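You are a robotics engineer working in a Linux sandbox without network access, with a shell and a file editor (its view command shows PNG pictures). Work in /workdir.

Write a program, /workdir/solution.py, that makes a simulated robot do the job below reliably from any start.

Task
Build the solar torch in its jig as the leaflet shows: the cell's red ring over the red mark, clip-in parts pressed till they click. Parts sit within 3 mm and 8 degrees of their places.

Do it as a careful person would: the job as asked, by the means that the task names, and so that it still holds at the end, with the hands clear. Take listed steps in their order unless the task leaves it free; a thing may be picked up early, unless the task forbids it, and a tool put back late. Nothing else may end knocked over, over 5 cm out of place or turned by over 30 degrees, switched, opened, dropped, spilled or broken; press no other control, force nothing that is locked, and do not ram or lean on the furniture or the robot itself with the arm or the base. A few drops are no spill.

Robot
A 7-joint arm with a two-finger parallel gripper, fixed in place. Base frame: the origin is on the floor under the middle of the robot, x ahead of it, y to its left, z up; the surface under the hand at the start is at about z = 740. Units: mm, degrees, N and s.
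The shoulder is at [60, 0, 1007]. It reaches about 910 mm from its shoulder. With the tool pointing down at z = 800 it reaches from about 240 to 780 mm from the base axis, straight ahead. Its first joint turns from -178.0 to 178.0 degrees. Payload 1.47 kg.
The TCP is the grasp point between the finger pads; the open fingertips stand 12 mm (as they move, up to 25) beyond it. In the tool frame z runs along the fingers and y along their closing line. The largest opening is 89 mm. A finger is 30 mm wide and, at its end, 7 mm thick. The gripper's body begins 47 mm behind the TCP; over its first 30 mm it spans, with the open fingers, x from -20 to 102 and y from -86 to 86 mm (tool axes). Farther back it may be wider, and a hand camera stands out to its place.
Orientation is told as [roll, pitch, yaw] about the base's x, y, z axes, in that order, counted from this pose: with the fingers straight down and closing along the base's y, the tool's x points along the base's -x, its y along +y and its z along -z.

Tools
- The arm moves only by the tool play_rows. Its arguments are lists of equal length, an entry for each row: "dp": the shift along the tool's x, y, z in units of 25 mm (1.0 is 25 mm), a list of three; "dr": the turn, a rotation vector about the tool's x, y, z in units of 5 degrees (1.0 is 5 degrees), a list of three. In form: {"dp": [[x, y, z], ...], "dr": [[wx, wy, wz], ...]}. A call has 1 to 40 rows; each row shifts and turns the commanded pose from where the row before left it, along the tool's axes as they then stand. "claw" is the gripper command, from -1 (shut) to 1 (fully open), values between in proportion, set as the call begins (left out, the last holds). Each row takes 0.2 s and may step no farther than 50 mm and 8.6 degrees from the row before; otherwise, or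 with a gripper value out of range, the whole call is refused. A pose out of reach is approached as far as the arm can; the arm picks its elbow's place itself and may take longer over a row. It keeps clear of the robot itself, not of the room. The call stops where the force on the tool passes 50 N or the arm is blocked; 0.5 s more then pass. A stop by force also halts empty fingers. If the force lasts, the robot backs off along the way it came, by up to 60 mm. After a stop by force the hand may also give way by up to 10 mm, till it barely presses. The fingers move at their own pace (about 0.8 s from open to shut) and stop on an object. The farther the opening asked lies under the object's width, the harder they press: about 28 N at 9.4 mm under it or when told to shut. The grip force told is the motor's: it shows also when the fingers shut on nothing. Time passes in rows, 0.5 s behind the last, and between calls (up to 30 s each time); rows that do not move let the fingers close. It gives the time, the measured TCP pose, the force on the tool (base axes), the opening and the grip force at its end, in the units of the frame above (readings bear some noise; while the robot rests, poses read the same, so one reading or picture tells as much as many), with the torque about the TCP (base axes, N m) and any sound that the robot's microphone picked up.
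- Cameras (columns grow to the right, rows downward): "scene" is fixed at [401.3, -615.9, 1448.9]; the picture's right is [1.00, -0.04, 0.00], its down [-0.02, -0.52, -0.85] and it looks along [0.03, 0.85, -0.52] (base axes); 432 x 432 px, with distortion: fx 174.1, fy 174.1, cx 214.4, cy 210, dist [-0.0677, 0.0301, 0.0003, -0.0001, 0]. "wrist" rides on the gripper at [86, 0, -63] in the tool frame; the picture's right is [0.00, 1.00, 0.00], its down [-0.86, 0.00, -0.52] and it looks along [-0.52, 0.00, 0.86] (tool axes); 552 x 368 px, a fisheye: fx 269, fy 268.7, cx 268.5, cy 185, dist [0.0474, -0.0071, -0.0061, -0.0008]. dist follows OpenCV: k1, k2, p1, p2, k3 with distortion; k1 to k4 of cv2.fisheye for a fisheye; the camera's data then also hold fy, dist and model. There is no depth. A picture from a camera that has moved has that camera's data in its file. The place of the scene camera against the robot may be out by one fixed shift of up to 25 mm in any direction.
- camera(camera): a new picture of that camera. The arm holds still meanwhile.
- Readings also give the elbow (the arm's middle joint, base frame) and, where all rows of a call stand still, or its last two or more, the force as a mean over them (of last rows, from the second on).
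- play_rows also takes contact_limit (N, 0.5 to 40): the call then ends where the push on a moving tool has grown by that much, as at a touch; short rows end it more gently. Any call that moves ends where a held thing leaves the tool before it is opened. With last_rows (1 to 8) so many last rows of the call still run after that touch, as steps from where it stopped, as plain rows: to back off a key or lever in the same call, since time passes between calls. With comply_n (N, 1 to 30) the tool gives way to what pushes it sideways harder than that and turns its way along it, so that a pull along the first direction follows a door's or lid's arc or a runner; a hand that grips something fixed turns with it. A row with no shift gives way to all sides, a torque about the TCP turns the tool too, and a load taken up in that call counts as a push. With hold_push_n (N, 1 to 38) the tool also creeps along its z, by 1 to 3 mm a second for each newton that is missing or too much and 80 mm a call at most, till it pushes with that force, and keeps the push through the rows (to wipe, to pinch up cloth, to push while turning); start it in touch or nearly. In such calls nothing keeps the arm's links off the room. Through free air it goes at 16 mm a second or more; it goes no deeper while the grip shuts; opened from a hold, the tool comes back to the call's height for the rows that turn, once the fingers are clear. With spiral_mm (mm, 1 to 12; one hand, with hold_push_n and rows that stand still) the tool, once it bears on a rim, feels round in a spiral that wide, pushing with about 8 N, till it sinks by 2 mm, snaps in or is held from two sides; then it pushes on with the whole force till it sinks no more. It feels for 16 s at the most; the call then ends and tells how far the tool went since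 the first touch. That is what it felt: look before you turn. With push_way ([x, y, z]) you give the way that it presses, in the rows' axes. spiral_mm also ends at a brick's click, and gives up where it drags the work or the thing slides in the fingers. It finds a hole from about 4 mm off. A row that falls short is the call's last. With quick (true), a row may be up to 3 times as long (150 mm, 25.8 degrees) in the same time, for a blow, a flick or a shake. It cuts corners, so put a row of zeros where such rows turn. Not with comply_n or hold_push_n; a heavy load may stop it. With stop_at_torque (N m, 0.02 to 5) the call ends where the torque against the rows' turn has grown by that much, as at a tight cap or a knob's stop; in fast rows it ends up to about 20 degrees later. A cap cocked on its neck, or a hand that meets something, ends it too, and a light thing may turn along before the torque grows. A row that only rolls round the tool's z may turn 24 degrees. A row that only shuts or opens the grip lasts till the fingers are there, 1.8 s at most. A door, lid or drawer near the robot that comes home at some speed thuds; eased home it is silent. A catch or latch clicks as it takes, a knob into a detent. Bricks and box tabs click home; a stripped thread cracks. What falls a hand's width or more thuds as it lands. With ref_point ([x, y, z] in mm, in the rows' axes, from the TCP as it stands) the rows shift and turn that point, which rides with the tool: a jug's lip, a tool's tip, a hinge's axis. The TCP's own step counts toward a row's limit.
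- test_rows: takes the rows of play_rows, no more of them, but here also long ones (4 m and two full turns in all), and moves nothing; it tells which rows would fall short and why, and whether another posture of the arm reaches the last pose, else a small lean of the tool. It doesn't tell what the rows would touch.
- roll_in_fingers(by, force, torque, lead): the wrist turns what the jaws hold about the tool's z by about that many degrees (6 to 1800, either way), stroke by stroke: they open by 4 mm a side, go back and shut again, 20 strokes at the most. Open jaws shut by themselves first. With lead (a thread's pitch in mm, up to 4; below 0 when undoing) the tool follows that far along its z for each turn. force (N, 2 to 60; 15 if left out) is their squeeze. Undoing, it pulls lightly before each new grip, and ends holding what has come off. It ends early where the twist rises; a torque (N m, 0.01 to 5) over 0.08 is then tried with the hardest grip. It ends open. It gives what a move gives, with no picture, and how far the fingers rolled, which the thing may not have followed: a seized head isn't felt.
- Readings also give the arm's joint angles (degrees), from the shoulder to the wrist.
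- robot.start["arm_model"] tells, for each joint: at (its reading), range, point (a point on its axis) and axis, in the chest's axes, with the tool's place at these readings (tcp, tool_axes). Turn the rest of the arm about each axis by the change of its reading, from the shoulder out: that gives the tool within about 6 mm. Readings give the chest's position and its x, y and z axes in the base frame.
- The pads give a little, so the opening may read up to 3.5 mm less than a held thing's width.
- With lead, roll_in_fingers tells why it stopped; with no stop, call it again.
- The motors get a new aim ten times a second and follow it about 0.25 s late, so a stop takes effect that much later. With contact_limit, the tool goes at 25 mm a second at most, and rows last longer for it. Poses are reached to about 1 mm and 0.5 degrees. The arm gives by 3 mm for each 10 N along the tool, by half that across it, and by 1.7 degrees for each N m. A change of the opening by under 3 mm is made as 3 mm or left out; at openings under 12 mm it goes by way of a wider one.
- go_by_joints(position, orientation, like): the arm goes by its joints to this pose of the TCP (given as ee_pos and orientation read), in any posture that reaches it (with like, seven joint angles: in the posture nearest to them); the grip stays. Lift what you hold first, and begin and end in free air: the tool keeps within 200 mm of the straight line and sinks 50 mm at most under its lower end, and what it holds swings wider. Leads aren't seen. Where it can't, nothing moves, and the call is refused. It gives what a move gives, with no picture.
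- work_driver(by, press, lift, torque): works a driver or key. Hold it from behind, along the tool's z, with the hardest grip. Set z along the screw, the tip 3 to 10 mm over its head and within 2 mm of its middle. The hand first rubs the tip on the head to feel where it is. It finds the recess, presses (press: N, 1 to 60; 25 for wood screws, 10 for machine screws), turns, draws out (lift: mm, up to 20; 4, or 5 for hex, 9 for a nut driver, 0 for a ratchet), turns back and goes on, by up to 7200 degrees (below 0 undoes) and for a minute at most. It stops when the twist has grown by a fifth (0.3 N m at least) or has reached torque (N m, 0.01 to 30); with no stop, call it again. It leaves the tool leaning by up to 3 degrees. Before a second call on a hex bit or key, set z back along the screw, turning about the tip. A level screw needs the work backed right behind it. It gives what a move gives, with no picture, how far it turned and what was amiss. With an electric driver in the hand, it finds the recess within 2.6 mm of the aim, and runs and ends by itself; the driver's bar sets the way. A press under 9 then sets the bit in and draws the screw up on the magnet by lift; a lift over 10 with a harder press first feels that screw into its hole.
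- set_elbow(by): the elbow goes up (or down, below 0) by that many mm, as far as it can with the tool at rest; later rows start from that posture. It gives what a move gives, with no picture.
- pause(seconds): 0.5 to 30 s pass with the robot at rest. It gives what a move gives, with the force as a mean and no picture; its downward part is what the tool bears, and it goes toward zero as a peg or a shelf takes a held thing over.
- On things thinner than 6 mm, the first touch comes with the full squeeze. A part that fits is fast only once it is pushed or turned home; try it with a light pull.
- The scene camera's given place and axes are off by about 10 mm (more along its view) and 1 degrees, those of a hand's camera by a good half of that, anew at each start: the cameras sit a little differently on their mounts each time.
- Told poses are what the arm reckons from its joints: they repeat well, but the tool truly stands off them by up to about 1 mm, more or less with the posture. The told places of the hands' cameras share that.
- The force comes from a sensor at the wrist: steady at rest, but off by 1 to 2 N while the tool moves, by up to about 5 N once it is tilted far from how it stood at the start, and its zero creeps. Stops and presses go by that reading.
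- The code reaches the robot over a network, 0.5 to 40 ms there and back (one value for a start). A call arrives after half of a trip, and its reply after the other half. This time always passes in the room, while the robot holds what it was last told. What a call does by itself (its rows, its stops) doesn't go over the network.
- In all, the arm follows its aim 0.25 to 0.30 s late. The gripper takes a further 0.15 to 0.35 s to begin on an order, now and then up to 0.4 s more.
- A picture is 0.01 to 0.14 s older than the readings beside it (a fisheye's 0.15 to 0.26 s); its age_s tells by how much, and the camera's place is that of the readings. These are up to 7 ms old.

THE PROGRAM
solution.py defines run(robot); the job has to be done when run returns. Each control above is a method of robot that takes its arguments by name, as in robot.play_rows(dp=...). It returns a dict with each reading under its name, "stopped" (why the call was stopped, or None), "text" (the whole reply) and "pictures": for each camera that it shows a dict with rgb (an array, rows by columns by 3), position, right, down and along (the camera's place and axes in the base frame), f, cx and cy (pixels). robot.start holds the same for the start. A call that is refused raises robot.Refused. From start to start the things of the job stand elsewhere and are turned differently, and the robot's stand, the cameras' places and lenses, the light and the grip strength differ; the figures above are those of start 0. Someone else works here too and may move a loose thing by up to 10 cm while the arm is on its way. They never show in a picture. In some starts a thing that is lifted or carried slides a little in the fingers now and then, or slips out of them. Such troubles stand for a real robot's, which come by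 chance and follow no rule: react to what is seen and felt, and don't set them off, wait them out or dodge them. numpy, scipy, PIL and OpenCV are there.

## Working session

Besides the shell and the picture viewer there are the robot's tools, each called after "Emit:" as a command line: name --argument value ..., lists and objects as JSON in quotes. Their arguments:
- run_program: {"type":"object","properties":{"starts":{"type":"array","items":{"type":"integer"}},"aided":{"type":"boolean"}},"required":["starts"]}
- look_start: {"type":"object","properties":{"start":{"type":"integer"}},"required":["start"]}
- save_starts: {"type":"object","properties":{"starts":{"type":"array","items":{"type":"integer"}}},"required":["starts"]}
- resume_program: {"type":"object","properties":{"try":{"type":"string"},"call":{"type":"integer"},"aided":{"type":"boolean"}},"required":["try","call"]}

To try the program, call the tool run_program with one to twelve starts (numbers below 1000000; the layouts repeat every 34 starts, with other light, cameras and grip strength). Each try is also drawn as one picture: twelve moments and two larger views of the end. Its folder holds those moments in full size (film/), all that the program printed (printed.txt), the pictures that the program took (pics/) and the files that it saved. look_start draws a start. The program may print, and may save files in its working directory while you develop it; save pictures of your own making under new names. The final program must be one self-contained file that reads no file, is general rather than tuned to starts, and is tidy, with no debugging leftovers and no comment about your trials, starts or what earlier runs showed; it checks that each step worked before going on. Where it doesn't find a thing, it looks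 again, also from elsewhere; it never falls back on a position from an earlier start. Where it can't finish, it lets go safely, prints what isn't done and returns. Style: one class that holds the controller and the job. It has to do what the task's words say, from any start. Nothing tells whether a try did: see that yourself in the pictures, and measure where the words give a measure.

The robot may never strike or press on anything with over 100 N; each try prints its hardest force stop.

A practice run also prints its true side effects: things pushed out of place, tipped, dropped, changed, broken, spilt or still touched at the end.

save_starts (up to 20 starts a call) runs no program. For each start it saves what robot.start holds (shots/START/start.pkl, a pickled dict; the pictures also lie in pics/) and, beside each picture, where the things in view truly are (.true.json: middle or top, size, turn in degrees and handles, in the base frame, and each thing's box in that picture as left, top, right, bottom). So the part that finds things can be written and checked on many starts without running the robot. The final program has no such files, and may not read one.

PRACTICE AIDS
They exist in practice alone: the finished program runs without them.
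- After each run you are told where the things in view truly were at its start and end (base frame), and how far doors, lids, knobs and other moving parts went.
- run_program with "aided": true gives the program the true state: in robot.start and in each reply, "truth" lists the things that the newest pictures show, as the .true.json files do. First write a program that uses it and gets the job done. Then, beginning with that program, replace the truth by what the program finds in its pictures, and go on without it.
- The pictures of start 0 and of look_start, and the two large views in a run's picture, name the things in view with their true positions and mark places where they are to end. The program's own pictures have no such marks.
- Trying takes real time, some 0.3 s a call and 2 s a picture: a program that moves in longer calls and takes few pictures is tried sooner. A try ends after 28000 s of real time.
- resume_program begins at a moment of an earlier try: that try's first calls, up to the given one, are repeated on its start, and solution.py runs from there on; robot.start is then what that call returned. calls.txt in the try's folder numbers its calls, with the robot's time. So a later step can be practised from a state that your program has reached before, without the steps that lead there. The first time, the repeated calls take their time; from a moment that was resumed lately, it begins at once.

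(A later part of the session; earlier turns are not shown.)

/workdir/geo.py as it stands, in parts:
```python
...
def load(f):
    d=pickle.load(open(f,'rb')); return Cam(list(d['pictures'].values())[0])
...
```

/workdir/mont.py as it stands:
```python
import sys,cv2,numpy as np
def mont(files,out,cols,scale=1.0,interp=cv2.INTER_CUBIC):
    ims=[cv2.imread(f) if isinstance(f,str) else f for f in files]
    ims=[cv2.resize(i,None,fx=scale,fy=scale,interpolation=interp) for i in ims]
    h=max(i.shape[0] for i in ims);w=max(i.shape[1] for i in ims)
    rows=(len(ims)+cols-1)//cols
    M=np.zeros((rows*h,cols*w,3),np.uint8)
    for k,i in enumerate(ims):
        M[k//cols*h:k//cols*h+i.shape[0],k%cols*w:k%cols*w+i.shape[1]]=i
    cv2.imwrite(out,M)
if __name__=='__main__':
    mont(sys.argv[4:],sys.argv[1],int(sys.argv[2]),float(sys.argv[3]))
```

```bash
cd /workdir && ls && ls runs && wc -l src/* && cat build.sh && cat devhook.py body.py
```

```text
_S.py
__pycache__
ba.py
body.py
build.sh
dev.py
devhook.py
explib.py
geo.py
meas.py
mont.py
pics
runs
shots
show.py
solution.py
src
start0
t1.py
t2.py
t3.py
v
002_start1
004_start6
005_start6
006_start6
007_start6
008_start6
009_start0
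010_start0
010_start1
010_start33
  187 src/a_head.py
  153 src/b_shapes.py
   36 src/c_parts.py
  161 src/d_ctrl.py
   88 src/e_survey.py
  625 total
#!/bin/bash
# dev build: production source (without its run) + hooks + body.py
cd /workdir; cat $(ls src/*.py | grep -v z_run) devhook.py ${1:-body.py} > solution.py; python3 -m py_compile solution.py


import pickle as _pk
class Dev(TorchBuilder):
    log=None
    def look(self):
        d=self.robot.camera(camera="wrist"); p=d["pictures"]["wrist"]
        if self.log is None: self.log=[]
        import sys
        tag=getattr(self,'tag',None) or '/'.join(sys._getframe(k).f_code.co_name for k in (2,1))
        self.log.append(dict(tag=tag,pic=p,pos=self.tool[:3,3].copy(),gap=self.gap,truth=d.get('truth'),mount=self.mount.copy(),t=self.reply['time']))
        self.truth={**getattr(self,'truth',{}),**{t['name']:t for t in d.get('truth') or []}}
        return self.wrist_view(p,self.tool[:3,3],self.gap)
    def dump(self):
        _pk.dump(dict(log=self.log,state={k:v for k,v in self.__dict__.items() if isinstance(v,(np.ndarray,float,int)) or k in('truth','where')}),open('log.pkl','wb'))
def run(robot):
    b=Dev(robot)
    try:
        b.find_jig(); b.calibrate(); b.overview()
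        T=b.truth; jy=heading(b.jig)
        def at(n): return np.array(T[n]['centre'])
        def near(y,p): return y if abs(wrap(azimuth(p)+180-y))<=90 else y+180
        def hop(g):
            a=b.aim.copy(); a[2,3]=max(a[2,3],900); b.move(a,rest=0); a=g.copy(); a[2,3]=max(a[2,3],900); b.move(a,rest=0); b.move(g)
        for n in ('green torch shell','yellow torch shell'):
            b.tag=n; y=near(T[n]['yaw'],at(n))
            hop(b.camera_over(at(n),200,y,20,30)); b.look()
        b.tag='holder'
        c=at('torch parts holder')
        hop(b.camera_over(c,170,jy,10,70)); b.look()
        for n,ys in (('reflector cup',(270,180,90)),('push button',(90,200))):
            if n not in T: print('no',n); continue
            b.tag=n
            for k,y in enumerate(ys):
                g=b.camera_over(at(n),170,jy+90+y,10,45)
                (b.move if k else hop)(g); b.look()
    finally:
        b.dump()
```

```bash
cd /workdir && cat src/a_head.py src/b_shapes.py
```

```text
"""Builds the solar torch in its jig, guided by the wrist camera and the force sensor.

Frames: the torch's x runs from its tail to its head, z points up and the origin lies in the middle
of the plane in which the two shells meet. Poses are 4x4 matrices; units are mm, degrees and N.
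"""
import time
from types import SimpleNamespace

import cv2
import numpy as np
from scipy.ndimage import gaussian_filter1d
from scipy.spatial import ConvexHull
from scipy.spatial.transform import Rotation

DOWN = np.diag([-1.0, 1.0, -1.0])
UP = np.array([0.0, 0.0, 1.0])
CAMERA = np.array([[0.0, -0.8558, -0.5173, 86.1],      # the wrist camera in the tool's frame
                   [1.0, 0.0, 0.0, 0.0],
                   [0.0, -0.5173, 0.8558, -62.7],
                   [0.0, 0.0, 0.0, 1.0]])
SHOULDER = np.array([60.0, 0.0])
OPEN = 89.0


# ---------------------------------------------------------------------------------- geometry

def turn(vector):
    """Rotation matrix of a rotation vector in degrees."""
    return cv2.Rodrigues(np.radians(np.asarray(vector, float)))[0]


def turn_vector(matrix):
    return np.degrees(Rotation.from_matrix(matrix).as_rotvec())


def pose(position=(0, 0, 0), yaw=0.0, pitch=0.0, rotation=None):
    out = np.eye(4)
    out[:3, :3] = turn([0, 0, yaw]) @ turn([0, pitch, 0]) if rotation is None else rotation
    out[:3, 3] = position
    return out


def shift(x=0.0, y=0.0, z=0.0):
    return pose((x, y, z))


def apply(frame, points):
    return np.asarray(points, float) @ frame[:3, :3].T + frame[:3, 3]


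def inverse(frame):
    return pose(-frame[:3, :3].T @ frame[:3, 3], rotation=frame[:3, :3].T)


def heading(frame):
    return float(np.degrees(np.arctan2(frame[1, 0], frame[0, 0])))


def wrap(angle):
    return (angle + 180.0) % 360.0 - 180.0


def unit(vectors):
    vectors = np.asarray(vectors, float)
    return vectors / (np.linalg.norm(vectors, axis=-1, keepdims=True) + 1e-12)


def hand(position, yaw, pitch=0.0):
    """Pose of the tool. With yaw 0 its camera stands on the -x side and looks towards +x."""
    return pose(position, yaw, pitch) @ pose(rotation=DOWN)


def tip_depth(gap):
    """How far the fingertips stand beyond the TCP at this opening."""
    return np.sqrt(55.0 ** 2 - (gap / 2 - 9.0) ** 2) - 29.85


def azimuth(position):
    return float(np.degrees(np.arctan2(position[1] - SHOULDER[1], position[0] - SHOULDER[0])))


def yaw_and_lean(tool):
    """Splits the tool's turn into a yaw and a lean from the upright."""
    axis = np.cross(UP, -tool[:3, 2])
    lean = unit(axis) * np.degrees(np.arctan2(np.linalg.norm(axis), -tool[2, 2]))
    return heading(turn(-lean) @ tool[:3, :3] @ DOWN), lean


def wrist_angle(tool):
    """The angle that the last joint takes at this pose of the tool."""
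    return wrap(azimuth(tool[:3, 3]) + 180.0 - yaw_and_lean(tool)[0])


# ----------------------------------------------------------------------------------- cameras

def project(view, points):
    """Pixels of points that are given in the camera's own axes."""
    radius = np.hypot(points[..., 0], points[..., 1]) + 1e-9
    k = view.dist
    if view.fisheye:
        angle = np.arctan2(radius, points[..., 2])
        a2 = angle * angle
        bent = angle * (1 + a2 * (k[0] + a2 * (k[1] + a2 * (k[2] + a2 * k[3]))))
    else:
        slope = np.minimum(radius / np.maximum(points[..., 2], 1e-6), 3.0)
        bent = slope * (1 + k[0] * slope ** 2 + k[1] * slope ** 4)
    return points[..., :2] * (bent / radius)[..., None] * view.focal + view.centre


def pixels(view, points):
    """Pixels of points that are given in the base frame."""
    return project(view, (np.asarray(points, float) - view.pose[:3, 3]) @ view.pose[:3, :3])


def rays(view, where):
    """Directions, in the base frame, of pixels of the wrist camera."""
    plane = (np.asarray(where, float) - view.centre) / view.focal
    bent = np.linalg.norm(plane, axis=-1, keepdims=True) + 1e-9
    angle, k = bent, view.dist
    for _ in range(6):
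        a2 = angle * angle
        angle = bent / (1 + a2 * (k[0] + a2 * (k[1] + a2 * (k[2] + a2 * k[3]))))
    return np.concatenate([plane * np.sin(angle) / bent, np.cos(angle)], -1) @ view.pose[:3, :3].T


def sample(image, where, outside=0.0):
    where = np.asarray(where, np.float32)
    grid = where if where.ndim == 3 else where[None]
    out = cv2.remap(image, grid[..., 0], grid[..., 1], cv2.INTER_LINEAR,
                    borderMode=cv2.BORDER_CONSTANT, borderValue=outside)
    return out if where.ndim == 3 else out[0]


def cue(view, name):
    """A picture in which one kind of surface stands out."""
    if name not in view.cues:
        red, green, blue = cv2.split(view.rgb)
        view.cues[name] = {
            "any": lambda: view.rgb,
            "light": lambda: red,
            "dark": lambda: -np.maximum(red, green),
            "red": lambda: red - np.maximum(green, blue),
            "orange": lambda: red - blue,
            "yellow": lambda: (red + green) / 2 - blue,
            "green": lambda: green - (red + blue) / 2,
            "leaf": lambda: green - blue,
            "blue": lambda: blue - (red + green) / 2,
            "rim": lambda: 1.5 * green - blue,
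        }[name]()
    return view.cues[name]


def plan_view(view, image, frame, x_range, y_range, step):
    """The image as seen from above in the x-y plane of a frame, and where that is in sight."""
    xs, ys = np.meshgrid(np.arange(*x_range, step), np.arange(*y_range, step))
    where = pixels(view, apply(frame, np.dstack([xs, ys, np.zeros_like(xs)])))
    return sample(image, where), sample(view.clear, where)


def cover(view, name):
    """Per pixel, from 0 to 1: how much it looks like this material."""
    red, green, blue = cv2.split(cv2.GaussianBlur(view.rgb, (0, 0), 0.7) + 4)
    ramp = lambda value, low, high: ((value - low) / (high - low)).clip(0, 1)
    return {
        "bench": lambda: ramp(red / green, 0.8, 0.65) * ramp(np.abs(blue / green - 1), 0.4, 0.3),
        "grey": lambda: ramp(red / green, 0.65, 0.85) * ramp(blue / green, 0.5, 0.65) * ramp(red, 25, 50),
        "yellow": lambda: ramp(blue / green, 0.65, 0.45) * ramp(red / green, 0.75, 0.9) * ramp(red / green, 1.5, 1.3),
        "green": lambda: ramp(blue / green, 0.8, 0.62) * ramp(red / green, 0.8, 0.65),
        "orange": lambda: ramp(red / green, 1.3, 1.7) * ramp(red / blue, 1.6, 2.2),
        "blue": lambda: ramp(blue / green, 1.15, 1.35) * ramp(blue / red, 1.2, 1.4),
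    }[name]()


def best_match(plan, outline, margin, angles, step):
    """Where a filled outline with a free margin matches a map best: score, column, row and angle."""
    half = int((np.abs(outline).max() * 1.2 + margin[1]) / step) + 2
    best = (-1.0, 0, 0, 0.0)
    for angle in angles:
        filled = np.zeros((2 * half + 1,) * 2, np.uint8)
        corners = np.asarray(outline) @ turn([0, 0, angle])[:2, :2].T / step + half
        cv2.fillPoly(filled, [np.round(corners * 16).astype(np.int32)], 1, shift=4)
        away = cv2.distanceTransform(1 - filled, cv2.DIST_L2, 3) * step
        border = (away > margin[0]) & (away <= margin[1])
        kernel = filled / filled.sum() - border / border.sum()
        _, score, _, (column, row) = cv2.minMaxLoc(cv2.filter2D(plan, -1, kernel, borderType=cv2.BORDER_CONSTANT))
        best = max(best, (score, column, row, angle))
    return best


# ------------------------------------------------------------------------------------ shapes

def solid(corners, look="any", creases=True):
    """A convex body with its faces and edges; look names the cue that shows its outline."""
    corners = np.asarray(corners, float)
    hull = ConvexHull(corners)
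    normals = hull.equations[:, :3]
    edges = [(np.delete(face, k), i, j) for i, face in enumerate(hull.simplices)
             for k, j in enumerate(hull.neighbors[i]) if j > i and normals[i] @ normals[j] < 0.99995]
    ends, left, right = (np.array(column) for column in zip(*edges))
    start, span = corners[ends[:, 0]], corners[ends[:, 1]] - corners[ends[:, 0]]
    counts = np.ceil(np.linalg.norm(span, axis=1) / 2.5).astype(int)
    owner = np.repeat(np.arange(len(counts)), counts)
    share = np.concatenate([(np.arange(n) + 0.5) / n for n in counts])
    _, distinct = np.unique(hull.equations.round(4), axis=0, return_index=True)
    return SimpleNamespace(planes=hull.equations[distinct], corners=corners[hull.vertices], look=look,
                           creases=creases, points=start[owner] + span[owner] * share[:, None],
                           tangents=unit(span)[owner], left=normals[left][owner], right=normals[right][owner])


def box(xs, ys, zs, look="any", creases=True):
    return solid([(x, y, z) for x in xs for y in ys for z in zs], look, creases)


def turned(profile, look="any", arc=(0, 360), sides=32, creases=False):
    """A body of revolution about x, from pairs of x and radius."""
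    angles = np.radians(np.linspace(*arc, sides + 1))
    return solid([(x, r * np.cos(a), r * np.sin(a)) for x, r in profile for a in angles], look, creases)


def line(corners, look, kind="step", closed=False, spacing=2.0):
    """Points along a level line. A step falls off to the right of its way; a ridge is a bright strip."""
    corners = np.asarray(corners, float)
    points, tangents = [], []
    for a, b in zip(corners, np.roll(corners, -1, 0) if closed else corners[1:]):
        count = max(1, int(round(np.linalg.norm(b - a) / spacing)))
        points.extend(a + (b - a) * (np.arange(count)[:, None] + 0.5) / count)
        tangents.extend([unit(b - a)] * count)
    return SimpleNamespace(points=np.array(points), tangents=np.array(tangents),
                           outward=np.cross(tangents, UP), look=look, kind=kind)


def patch(xs, ys, z, look, kind="step", spacing=2.0):
    return line([(xs[0], ys[0], z), (xs[1], ys[0], z), (xs[1], ys[1], z), (xs[0], ys[1], z)],
                look, kind, True, spacing)


def ring(x, y, z, radius, look, kind="step", count=20):
    angles = np.linspace(0, 2 * np.pi, count, endpoint=False)
    reach = radius / np.cos(np.pi / count)
    return line([(x + reach * np.cos(a), y + reach * np.sin(a), z) for a in angles], look, kind, True, 99.0)


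def shape(solids=(), lines=()):
    return SimpleNamespace(solids=list(solids), lines=list(lines))


def fingers(gap, grown=0.0, look=None):
    """The fingers and their links in the tool's frame."""
    tip, inner, g = tip_depth(gap), gap / 2, grown
    return shape(part for s in (1, -1) for part in (
        box((-15 - g, 15 + g), (s * (inner - g), s * (inner + 6.5 + g)), (tip - 38, tip + g), look, False),
        box((-13 - g, 13 + g), (s * (inner + 5), s * (inner + 14 + g)), (tip - 40, tip - 16 + g), None),
        solid([(x, s * y, z) for x in (-20 - g, 20 + g) for y, z in (
            (inner + 2 - g, tip - 38 + g), (inner + 22 + g, tip - 38 + g), (inner + 42 + g, tip - 54),
            (inner + 42 + g, -80), (0, -80), (inner * 0.6, tip - 62))], None)))


def depth_in(body, points):
    """How deep points lie in a body (below zero outside)."""
    return -(points @ body.planes[:, :3].T + body.planes[:, 3]).max(-1)


def hidden_by(body, points, eye):
    """Whether a body stands between the eye and points."""
    height = points @ body.planes[:, :3].T + body.planes[:, 3] + 0.1
    climb = body.planes[:, :3] @ eye + body.planes[:, 3] + 0.1 - height
    share = -height / np.where(np.abs(climb) < 1e-9, 1e-9, climb)
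    return (np.where(climb < 0, share, 0).max(1).clip(0) < np.where(climb >= 0, share, 1).min(1).clip(max=1))


def visible_edges(figure, frame, view, others):
    """The lines and the bodies' edges of a figure that show in a view."""
    eye = apply(inverse(frame), view.pose[:3, 3])
    found = [(part, None) for part in figure.lines]
    for body in figure.solids:
        if body.look is None:
            continue
        sight = unit(eye - body.points)
        left, right = (sight * body.left).sum(1), (sight * body.right).sum(1)
        sharp = (body.left * body.right).sum(1) < 0.8
        crease = body.creases & sharp & (left > 0.08) & (right > 0.08)
        for keep, look in ((left * right < 0, body.look), (crease, "any")):
            found.append((SimpleNamespace(points=body.points[keep], tangents=body.tangents[keep], look=look,
                                          outward=unit(body.left + body.right)[keep], kind="step"), body))
    groups = {}
    for part, owner in found:
        keep = np.ones(len(part.points), bool)
        for body in figure.solids:
            if body is not owner:
                keep &= ~hidden_by(body, part.points, eye)
                if owner is not None:
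                    keep &= depth_in(body, part.points) < -0.1
        groups.setdefault((part.look, part.kind), []).append(
            np.hstack([part.points, part.tangents, part.outward])[keep])
    for (look, kind), rows in groups.items():
        rows = np.vstack(rows)
        for other, place in others:
            local = apply(inverse(place) @ frame, rows[:, :3])
            other_eye = apply(inverse(place), view.pose[:3, 3])
            rows = rows[~np.any([hidden_by(body, local, other_eye) for body in other.solids], 0)]
        if len(rows):
            yield rows, look, kind


def trace_edges(figure, frame, view, reach, others=()):
    """Looks for a figure's edges within reach (pixels) of where they should show.

    Returns a row for each point: its place on the figure, the pixel found, the normal and a weight.
    """
    result = [np.zeros((0, 8))]
    offsets = np.arange(-reach - 3, reach + 3.01, 0.5)
    for rows, look, kind in visible_edges(figure, frame, view, others):
        points = rows[:, :3]
        at = pixels(view, apply(frame, points))
        run = pixels(view, apply(frame, points + 0.2 * rows[:, 3:6])) - at
        along = unit(run)
        normal = along[:, ::-1] * [1, -1]
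        out = pixels(view, apply(frame, points + 0.2 * rows[:, 6:])) - at
        normal *= np.where((normal * out).sum(1) < 0, -1, 1)[:, None]
        keep = (sample(view.lit, at) > 0.99) & (np.linalg.norm(run, axis=1) > 0.04)
        if not keep.any():
            continue
        points, at, along, normal = points[keep], at[keep], along[keep], normal[keep]
        comb = at[:, None] + offsets[None, :, None] * normal[:, None]
        profile = sum(sample(cue(view, look), comb + k * along[:, None]) for k in (-1, 0, 1)) / 3
        if kind == "ridge":
            response = -12 * gaussian_filter1d(profile, 3.0, 1, order=2, mode="nearest", truncate=5)
        else:
            response = -2 * gaussian_filter1d(profile, 1.5, 1, order=1, mode="nearest")
            if look == "any":
                response = np.sqrt((response ** 2).mean(2))
        middle, before, after = response[:, 6:-6], response[:, 5:-7], response[:, 7:-5]
        peaks = np.where((middle >= before) & (middle > after), middle.clip(0), 0)
        best = (np.sqrt(peaks) * np.exp(-0.5 * (offsets[6:-6] / reach) ** 2)).argmax(1)
        index = np.arange(len(best)), best
        bend = np.minimum(before[index] - 2 * middle[index] + after[index], -1e-6)
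        found = offsets[6:-6][best] + (0.25 * (before[index] - after[index]) / bend).clip(-0.5, 0.5)
        weight = ((peaks[index] - 2.0) / 6.0).clip(0, 1)
        result.append(np.column_stack([points, at + found[:, None] * normal, normal, weight]))
    return np.vstack(result)
```

```bash
cd /workdir && cat src/c_parts.py src/d_ctrl.py src/e_survey.py
```

```text
# ---------------------------------------------------------------------------- the kit's parts

def both_sides(xs, ys, zs, look="any"):
    return [box(xs, (s * ys[0], s * ys[1]), zs, look) for s in (1, -1)]


def saddle(xs):
    cheek = [(19.6, 22), (19.6, 30), (21.8, 33), (30, 33), (30, 22)]
    return [box(xs, (-30, 30), (8, 22))] + [solid([(x, s * y, z) for x in xs for y, z in cheek]) for s in (1, -1)]


def end_stop(side, width, top):
    section = [(83.6, 8), (83.6, top - 3), (85.8, top), (92, top), (92, 8)]
    return solid([(side * x, y, z) for x, z in section for y in (-width, width)])


def shell_wall(inset):
    """The line of the lower shell's wall, from one side of the head round the tail to the other."""
    side = [(-83 + inset, 19.3), (36, 19.3), (40, 22.6), (45, 24.8), (52, 26.1), (60, 26.7), (66, 26.8)]
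    return [(x, y - inset, 0) for x, y in side[::-1]] + [(x, inset - y, 0) for x, y in side]


HEAD_PROFILE = [(33, 17.0), (36, 19.3), (40, 22.6), (45, 24.8), (52, 26.1), (60, 26.7), (68, 26.8), (76, 26.3),
                (83, 25.4)]

JIG = shape([box((-107, 107), (-39, 39), (0, 8)), *saddle((-74, -56)), *saddle((8, 26)),
             box((59.5, 79.5), (-16, 16), (8, 13)), end_stop(-1, 18, 33), end_stop(1, 18, 26)])
JIG_PLATE = shape([box((-107, 107), (-39, 39), (0, 8), None)], [patch((-107, 107), (-39, 39), 8, "light", spacing=4)])
HOLDER = shape([box((-120, 120), (-45, 45), (0, 14), None)],
               [patch((-120, 120), (-45, 45), 14, "light", spacing=4)])


def rectangle(x, y):
    return [(-x, -y), (x, -y), (x, y), (-x, y)]


class TorchBuilder:
    """Moves the arm, finds the parts and puts the torch together."""

    def __init__(self, robot):
        self.robot = robot
        self.mount = CAMERA.copy()
        self.table = 740.0
        self.opening = OPEN
        self.read(robot.start)
        self.aim = self.tool.copy()

    # ------------------------------------------------------------------------------- the arm

    def read(self, reply):
        self.reply = reply
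        attitude = Rotation.from_euler("xyz", reply["orientation"], degrees=True).as_matrix()
        self.tool = pose(reply["ee_pos"], rotation=attitude @ DOWN)
        self.gap = reply["finger_gap"]
        self.force = np.array(reply.get("mean force", reply["force"]), float)
        return reply

    def play(self, path, rest=0, **options):
        """Takes the tool through a list of poses, a row each, and then rests for some rows."""
        path = list(path)
        path += [path[-1] if path else self.aim] * rest
        for first in range(0, len(path), 40):
            chunk = path[first:first + 40]
            steps = [inverse(a) @ b for a, b in zip([self.aim] + chunk, chunk)]
            reply = self.read(self.robot.play_rows(dp=[(s[:3, 3] / 25).tolist() for s in steps],
                                                   dr=[(turn_vector(s[:3, :3]) / 5).tolist() for s in steps],
                                                   **options))
            if reply["stopped"]:
                way = unit(chunk[-1][:3, 3] - self.aim[:3, 3])
                self.aim = self.aim.copy()
                self.aim[:3, 3] += way * (way @ (self.tool[:3, 3] - self.aim[:3, 3]))
                return False
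            self.aim = chunk[-1].copy()
        return True

    def path_to(self, goal, step=40.0, start=None):
        """Rows along a straight line; the hand turns the way round that its last joint allows."""
        start = self.aim if start is None else start
        (yaw, lean), (goal_yaw, goal_lean) = yaw_and_lean(start), yaw_and_lean(goal)
        way = goal[:3, 3] - start[:3, 3]
        swing = wrap(goal_yaw - yaw)
        if abs(swing) > 25:
            bearing = wrap(azimuth(goal[:3, 3]) - azimuth(start[:3, 3]))
            swing += 360 * round((bearing - wrist_angle(goal) + wrist_angle(start) - swing) / 360)
        angle = abs(swing) + np.linalg.norm(goal_lean - lean)
        count = int(max(1, np.ceil(np.linalg.norm(way) / step), np.ceil(angle / 8)))
        shares = np.arange(1, count + 1) / count
        return [pose(start[:3, 3] + way * s,
                     rotation=turn(lean + (goal_lean - lean) * s) @ turn([0, 0, yaw + swing * s]) @ DOWN)
                for s in shares]

    def move(self, goal, step=40.0, rest=3):
        if not self.play(self.path_to(goal, step), rest):
            raise RuntimeError("the arm was stopped: " + str(self.reply["stopped"]))

    def swing_to(self, goal):
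        """Goes by the joints to an upright pose, in the posture with the elbow up."""
        like = [azimuth(goal[:3, 3]), 0, 0, 100, 0, 80, wrist_angle(goal)]
        self.read(self.robot.go_by_joints(position=goal[:3, 3].tolist(), like=like,
                                          orientation=[0.0, 0.0, yaw_and_lean(goal)[0]]))
        self.aim = self.tool.copy()

    def set_gap(self, gap):
        self.opening = gap
        self.play([], 1, claw=float(np.clip(2 * gap / OPEN - 1, -1, 1)))

    # ---------------------------------------------------------------------------- the camera

    def look(self):
        """A picture of the wrist camera; the arm has to be at rest."""
        picture = self.robot.camera(camera="wrist")["pictures"]["wrist"]
        return self.wrist_view(picture, self.tool[:3, 3], self.gap)

    def wrist_view(self, picture, position, gap):
        view = self.plain_view(picture)
        view.tool = pose(position, rotation=view.pose[:3, :3] @ CAMERA[:3, :3].T)
        view.pose = view.tool @ self.mount
        view.gap = gap
        view.hand = fingers(gap, 1.5)
        view.lit[np.linalg.norm(np.dstack(np.meshgrid(*map(np.arange, view.lit.shape[::-1]))) - view.centre,
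                                axis=2) > 1.05 * view.focal[0]] = 0
        view.clear = view.lit.copy()
        for body in fingers(gap, 5.0).solids:
            outline = cv2.convexHull(pixels(view, apply(view.tool, body.corners)).astype(np.int32))
            cv2.fillConvexPoly(view.clear, outline, 0.0)
        return view

    @staticmethod
    def plain_view(picture):
        rgb = np.asarray(picture["rgb"], np.float32)
        axes = np.array([picture["right"], picture["down"], picture["along"]], float).T
        lit = np.zeros(rgb.shape[:2], np.float32)
        lit[5:-5, 5:-5] = 1
        return SimpleNamespace(rgb=rgb, lit=lit, clear=lit, cues={}, dist=picture.get("dist", (0, 0, 0, 0)),
                               pose=pose(picture["position"], rotation=Rotation.from_matrix(axes).as_matrix()),
                               focal=np.array([picture["f"], picture.get("fy", picture["f"])]),
                               centre=np.array([picture["cx"], picture["cy"]]),
                               fisheye=picture.get("model") == "fisheye")

    def fit(self, views, targets, reaches=(6, 4, 2.5, 2), others=(), calibrate=False):
        """Moves figures till their edges match the pictures.

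        A target has a figure, a frame and a slack: how far it may shift along and turn about its axes.
        A held target's frame counts from the tool. With calibrate, the camera's mount is fitted too.
        Each target gets its new frame and a score: the share of its edges that were found.
        """
        slack = np.concatenate([t.slack for t in targets] + [np.array([8, 8, 8, 1.5, 1.5, 1.5]) * calibrate])
        free = np.flatnonzero(slack)
        starts, mount = [t.frame for t in targets], self.mount

        def frames(state):
            moves = [pose(part[:3], rotation=turn(part[3:])) for part in state.reshape(-1, 6)]
            gauges = [pose(start[:3, 3], rotation=t.axes) for t, start in zip(targets, starts)]
            return [g @ m @ inverse(g) @ start for g, m, start in zip(gauges, moves, starts)], mount @ moves[-1]

        def misses(state, traces):
            placed, camera = frames(state)
            out = []
            for k, view, trace in traces:
                relative = inverse(camera if targets[k].held else view.tool @ camera) @ placed[k]
                out.append(((project(view, apply(relative, trace[:, :3])) - trace[:, 3:5]) * trace[:, 5:7]).sum(1))
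            return np.concatenate(out)

        state = np.zeros(len(slack))
        for reach in reaches:
            placed, camera = frames(state)
            traces = []
            for view in views:
                view.pose = view.tool @ camera
                for k, target in enumerate(targets):
                    frame = view.tool @ placed[k] if target.held else placed[k]
                    traces.append((k, view, trace_edges(target.figure, frame, view, reach,
                                                        [*others, (view.hand, view.tool)])))
            weight = np.concatenate([trace[:, 7] for _, _, trace in traces])
            for scale in (reach / 2, reach / 3, reach / 4):
                miss = misses(state, traces)
                slope = np.column_stack([(misses(state + 0.01 * np.eye(len(state))[i], traces) - miss) / 0.01
                                         for i in free])
                trust = 0.25 * weight / (1 + (miss / scale) ** 2) ** 2
                prior = 1 / slack[free] ** 2
                state[free] -= np.linalg.solve(slope.T @ (slope * trust[:, None]) + np.diag(prior),
                                               slope.T @ (trust * miss) + prior * state[free])
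        placed, self.mount = frames(state)
        matched = weight * (np.abs(misses(state, traces)) < 0.9)
        owner = np.concatenate([np.full(len(trace), k) for k, _, trace in traces])
        for view in views:
            view.pose = view.tool @ self.mount
        for k, target in enumerate(targets):
            target.frame = placed[k]
            target.score = matched[owner == k].sum() / max(20, (owner == k).sum())
        return targets[0]

    @staticmethod
    def target(figure, frame, slack, axes=np.eye(3), held=False):
        return SimpleNamespace(figure=figure, frame=frame, slack=np.array(slack, float), axes=axes, held=held)

    # ------------------------------------------------------------------------------ the survey

    def plan(self, views, material, centre, height, extent, step=2.0):
        """A map of a material from above, merged from several views."""
        frame = centre @ shift(z=self.table + height - centre[2, 3])
        ranges = (-extent[0], extent[0]), (-extent[1], extent[1])
        maps = [plan_view(view, cover(view, material), frame, *ranges, step) for view in views]
        return sum(part * seen for part, seen in maps) / (sum(seen for _, seen in maps) + 1e-3)

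    def match(self, views, material, outline, centre, height, extent, angles, margin=(3, 9)):
        """The best place for an outline round a centre: its score and its frame on the bench."""
        score, column, row, angle = best_match(self.plan(views, material, centre, height, extent),
                                               outline, margin, angles, 2.0)
        return score, centre @ pose((2.0 * column - extent[0], 2.0 * row - extent[1], self.table - centre[2, 3]), angle)

    def camera_over(self, point, height, yaw, pitch=0.0, ahead=0.0):
        """The tool's pose with the camera this high over the bench and a point this far ahead of it."""
        goal = hand((0, 0, 0), yaw, pitch)
        eye = np.array([*point[:2], self.table + height]) - ahead * turn([0, 0, yaw])[:, 0]
        goal[:3, 3] = eye - goal[:3, :3] @ CAMERA[:3, 3]
        return goal

    def bench_bearing(self):
        """The direction in which the bench lies, from the pictures of the start."""
        pictures = self.robot.start["pictures"]
        views = [self.plain_view(pictures["scene"]), self.wrist_view(pictures["wrist"], self.tool[:3, 3], self.gap)]
        bench = self.plan(views, "bench", pose(), 0, (700, 700), 10.0)
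        xs, ys = np.meshgrid(np.arange(-700, 700, 10.0), np.arange(-700, 700, 10.0))
        weight = bench * (np.abs(np.hypot(xs, ys) - 550) < 150)
        return float(np.degrees(np.arctan2((weight * ys).sum(), (weight * xs).sum())))

    def spot_jig(self, views, centre):
        score, frame = self.match(views, "grey", rectangle(107, 39), centre, 8, (300, 400), range(0, 180, 3))
        if score < 0.7:
            return None
        plate = self.fit(views[-1:], [self.target(JIG_PLATE, frame, (10, 10, 8, 0, 0, 5))], (8, 5, 3))
        fits = [self.fit(views[-1:], [self.target(JIG, plate.frame @ pose(yaw=yaw), (3, 3, 3, 0, 0, 1))], (2, 2))
                for yaw in (0, 180)]
        best = max(fits, key=lambda fit: fit.score)
        return best.frame if plate.score > 0.4 and best.score > 0.3 else None

    def find_jig(self):
        """Sweeps the bench from above till the jig shows."""
        bearing = self.bench_bearing()
        for count, offset in enumerate((0, 18, -18, 36, -36, 54, -54)):
            centre = pose(yaw=bearing + offset) @ shift(x=600)
            goal = self.camera_over(centre[:3, 3], 320, bearing + offset + 180, 18, -20)
            if count == 0:
                self.swing_to(hand(goal[:3, 3], bearing + 180))
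            self.move(goal)
            found = self.spot_jig([self.look()], centre)
            if found is not None and np.linalg.norm(found[:2, 3] - centre[:2, 3]) < 220:
                self.jig = found @ shift(z=self.table - found[2, 3])
                return
        raise RuntimeError("the jig was not found")

    def calibrate(self):
        """Looks at the jig from all round and fits the camera's mount and the jig's place together."""
        middle, views = self.jig[:3, 3], []
        first = heading(self.jig)
        if wrap(first - azimuth(middle)) < 0:
            first += 180
        for yaw, pitch, height, ahead in ((-45, 0, 190, 60), (0, 28, 200, 0), (0, 0, 150, 85), (90, 0, 150, 55),
                                          (90, 28, 200, 0), (180, 0, 150, 85), (180, 28, 200, 0), (225, 0, 190, 60)):
            self.move(self.camera_over(middle, height, first + yaw, pitch, ahead))
            views.append(self.look())
        self.fit_mount(views)

    def fit_mount(self, views):
        plate = self.target(JIG_PLATE, self.jig, (20, 20, 0, 0, 0, 5))
        self.fit(views, [plate], (30, 22, 14, 8, 4), calibrate=True)
        jig = self.fit(views, [self.target(JIG, plate.frame, (5, 5, 3, 0, 0, 2))], (4, 3, 2, 2), calibrate=True)
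        if jig.score < 0.35:
            raise RuntimeError("the camera could not be set up on the jig")
        self.jig, self.table = jig.frame, jig.frame[2, 3]
        return jig

    def overview(self):
        """Three pictures from above that cover the kit."""
        inward = heading(self.jig) + np.copysign(90, wrap(azimuth(self.jig[:3, 3]) + 180 - heading(self.jig)))
        spots = [apply(self.jig, (x, 0, 0)) for x in (-190, 0, 190)]
        spots.sort(key=lambda spot: np.linalg.norm(spot - self.tool[:3, 3]))
        views = []
        for spot in sorted(spots, key=lambda spot: np.linalg.norm(spot - spots[0])):
            self.move(self.camera_over(spot, 300, inward, 18, 75))
            views.append(self.look())
        return views
```

```bash
cd /workdir && cat dev.py meas.py show.py && ls runs/010_start0 && cat runs/010_start0/calls.txt | head -70 && python3 -c "
import pickle
for s in (0,1,33):
    d=pickle.load(open(f'runs/010_start{s}/log.pkl','rb'))
    print(s,[l['tag'] for l in d['log']])
    print(d['state']['mount'].round(2)[:3,3], d['state']['jig'][:3,3].round(1), d['state']['truth']['torch jig'] if 'torch jig' in d['state']['truth'] else list(d['state']['truth']))
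"
```

```text
import glob,pickle,sys,types,os
import numpy as np, cv2
from mont import mont
np.set_printoptions(suppress=True,linewidth=200,precision=2)
src=''.join(open(f).read() for f in sorted(glob.glob('/workdir/src/*.py')))
open('/workdir/_S.py','w').write(src)
from _S import *
import _S
class FakeRobot:
    def __init__(s,start=0): s.start=pickle.load(open(f'/workdir/shots/{start}/start.pkl','rb'))
def builder(start=0): return TorchBuilder(FakeRobot(start))
def oldviews(b,run,idx,bias=(0,0,0)):
    out=[]
    for i in idx:
        d=pickle.load(open(f'{run}/p{i:03d}.pkl','rb')); p=d['pictures']['wrist']
        R=np.array([p['right'],p['down'],p['along']]).T@CAMERA[:3,:3].T
        out.append(b.wrist_view(p,p['position']-R@CAMERA[:3,3]-bias,d['last']['finger_gap']))
    return out
def overlay(view,items,S=3,reach=2,crop=True,gamma=1,pad=14,size=None,others=()):
    im=cv2.resize((255*(view.rgb/255)**gamma).astype(np.uint8),None,fx=S,fy=S,interpolation=cv2.INTER_CUBIC)[...,::-1].copy()
    U=[]
    for fig,fr in items:
        t=trace_edges(fig,fr,view,reach,[(view.hand,view.tool),*others])
        if not len(t): continue
        at=pixels(view,apply(fr,t[:,:3])); U.append(at)
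        ok=(np.abs(((at-t[:,3:5])*t[:,5:7]).sum(1))<.9)&(t[:,7]>.3)
        for u,o in zip(at,ok):
            cv2.circle(im,tuple(((u+.5)*S*8-4).astype(int)),8,(255,0,255) if o else (0,0,255),-1,cv2.LINE_AA,3)
    if crop and U:
        U=np.vstack(U);a=np.maximum(U.min(0)-pad,0).astype(int)*S;c=(U.max(0)+pad).astype(int)*S
        im=im[a[1]:c[1],a[0]:c[0]]
    if size:
        k=min(size[0]/im.shape[1],size[1]/im.shape[0]); im=cv2.resize(im,None,fx=k,fy=k,interpolation=cv2.INTER_AREA if k<1 else cv2.INTER_CUBIC)
    return im
def show(f): return f'{f[:3,3].round(2)} yaw {heading(f):.2f} pitch {-np.degrees(np.arcsin(f[2,0])):.2f} roll {np.degrees(np.arctan2(f[2,1],f[2,2])):.2f}'
def mshow(m):
    d=inverse(CAMERA)@m; return f'{d[:3,3].round(2)} {turn_vector(d[:3,:3]).round(2)}'
from geo import *
from ba import corrected
from mont import mont
import glob
from scipy.spatial.transform import Rotation as Rot
def loadrun(run,x=None):
    if x is None: x=pickle.load(open(run+'/cal.pk','rb'))[0]
    return [corrected(load(f),x) for f in sorted(glob.glob(run+'/p[0-9]*.pkl'))]
def frame(p,yaw,pitch=0,roll=0):
    return np.array(p,float),Rot.from_euler('xyz',[roll,pitch,yaw],degrees=True).as_matrix()
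def view(c,F,xr,yr,z,res,grid=10,gain=1,plane='xy',gamma=1):
    o,R=F
    a,b,n={'xy':(0,1,2),'xz':(0,2,1),'yz':(1,2,0)}[plane]
    im=c.rect(o+R[:,a]*xr[0]+R[:,b]*yr[1]+R[:,n]*z,R[:,a],-R[:,b],xr[1]-xr[0],yr[1]-yr[0],res)
    im=np.clip(255*(im/255.*gain)**gamma,0,255).astype(np.uint8)[...,::-1].copy()
    for x in range(int(np.ceil(xr[0]/grid))*grid,int(xr[1])+1,grid):
        u=int((x-xr[0])*res); cv2.putText(im,str(x),(u+2,12),0,.4,(0,255,255),1)
        for y in range(int(np.ceil(yr[0]/grid))*grid,int(yr[1])+1,grid):
            v=int((yr[1]-y)*res); cv2.drawMarker(im,(u,v),(255,0,255),cv2.MARKER_CROSS,5,1)
            cv2.putText(im,str(y),(2,v-2),0,.4,(0,255,255),1)
    return im
import pickle,json,sys
for s in range(34):
    d=pickle.load(open(f'shots/{s}/start.pkl','rb'))
    print('==',s,d['ee_pos'],d['orientation'],d['joint angles'],'chest',d['chest position'], 'scene',d['pictures']['scene']['position'],d['pictures']['scene']['f'],d['pictures']['scene']['rgb'].shape, d['pictures']['wrist']['f'],d['pictures']['wrist']['rgb'].shape)
    T={}
    for c in('scene','wrist'):
        for t in json.load(open(f'shots/{s}/pics/000_{c}.true.json'))['things']:
            T[t['name']]=t
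    for n,t in sorted(T.items()):
        if any(k in n for k in ('torch','switch','reflector','solar','button','jig','leaflet','tray')):
            print('   ',n,t['centre'],t['size'],t['yaw'],t['tilt'])
    print('    others',[n for n in T if not any(k in n for k in ('torch','switch','reflector','solar','button','jig','leaflet','tray'))])
calls.txt
film
film.png
log.pkl
pics
printed.txt
solution.py
1 3.5 s go_by_joints
2 5.3 s play_rows
3 5.3 s camera
4 10.8 s play_rows
5 10.8 s camera
6 14.0 s play_rows
7 14.0 s camera
8 16.0 s play_rows
9 16.0 s camera
10 19.6 s play_rows
11 19.6 s camera
12 21.6 s play_rows
13 21.6 s camera
14 25.8 s play_rows
15 25.8 s camera
16 27.8 s play_rows
17 27.8 s camera
18 31.0 s play_rows
19 31.0 s camera
20 36.6 s play_rows
21 36.7 s camera
22 38.9 s play_rows
23 38.9 s camera
24 42.1 s play_rows
25 42.1 s camera
26 42.9 s play_rows
27 44.0 s play_rows
28 45.6 s play_rows
29 45.6 s camera
30 46.6 s play_rows
31 49.1 s play_rows
32 50.7 s play_rows
33 50.7 s camera
34 51.7 s play_rows
35 56.4 s play_rows
36 58.0 s play_rows
37 58.0 s camera
38 59.0 s play_rows
39 60.1 s play_rows
40 61.7 s play_rows
41 61.7 s camera
42 65.7 s play_rows
43 65.7 s camera
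44 69.7 s play_rows
45 69.7 s camera
46 70.7 s play_rows
47 72.0 s play_rows
48 73.6 s play_rows
49 73.6 s camera
50 78.0 s play_rows
51 78.0 s camera
0 ['find_jig/look', 'calibrate/look', 'calibrate/look', 'calibrate/look', 'calibrate/look', 'calibrate/look', 'calibrate/look', 'calibrate/look', 'calibrate/look', 'overview/look', 'overview/look', 'overview/look', 'green torch shell', 'yellow torch shell', 'holder', 'reflector cup', 'reflector cup', 'reflector cup', 'push button', 'push button']
[ 87.26   5.16 -63.57] [607.4 -20.2 740.6] ['green torch shell', 'switch board', 'reflector cup', 'torch lens', 'torch cell', 'yellow torch shell', 'narrow solar panel', 'push button', 'torch parts holder', 'mirror disc', 'light bar', 'thumb bolt', 'lantern globe', 'blue terminal block', 'torch leaflet', 'relay', 'capacitor', 'light bar holder', 'grey terminal block', 'component holder', 'yellow fuse', 'lamp core', 'bolt holder']
1 ['find_jig/look', 'calibrate/look', 'calibrate/look', 'calibrate/look', 'calibrate/look', 'calibrate/look', 'calibrate/look', 'calibrate/look', 'calibrate/look', 'overview/look', 'overview/look', 'overview/look', 'green torch shell', 'yellow torch shell', 'holder', 'reflector cup', 'reflector cup', 'reflector cup', 'push button', 'push button']
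[ 80.14  -5.29 -60.85] [ 127.8 -507.2  740.9] ['green torch shell', 'switch board', 'reflector cup', 'torch lens', 'torch cell', 'yellow torch shell', 'narrow solar panel', 'push button', 'torch parts holder', 'mirror disc', 'light bar', 'thumb bolt', 'lantern globe', 'torch leaflet', 'relay', 'blue terminal block', 'capacitor', 'grey terminal block', 'yellow fuse', 'component holder', 'light bar holder', 'green terminal block']
33 ['find_jig/look', 'calibrate/look', 'calibrate/look', 'calibrate/look', 'calibrate/look', 'calibrate/look', 'calibrate/look', 'calibrate/look', 'calibrate/look', 'overview/look', 'overview/look', 'overview/look', 'green torch shell', 'yellow torch shell', 'holder', 'reflector cup', 'reflector cup', 'reflector cup', 'push button', 'push button']
[ 91.2    1.04 -61.55] [557.   78.5 742.3] ['green torch shell', 'switch board', 'reflector cup', 'torch lens', 'torch cell', 'yellow torch shell', 'narrow solar panel', 'push button', 'blue terminal block', 'torch parts holder', 'relay', 'capacitor', 'yellow fuse', 'grey terminal block', 'component holder', 'torch leaflet', 'mirror disc', 'light bar', 'thumb bolt', 'lantern globe', 'light bar holder', 'lamp core', 'green terminal block']
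```

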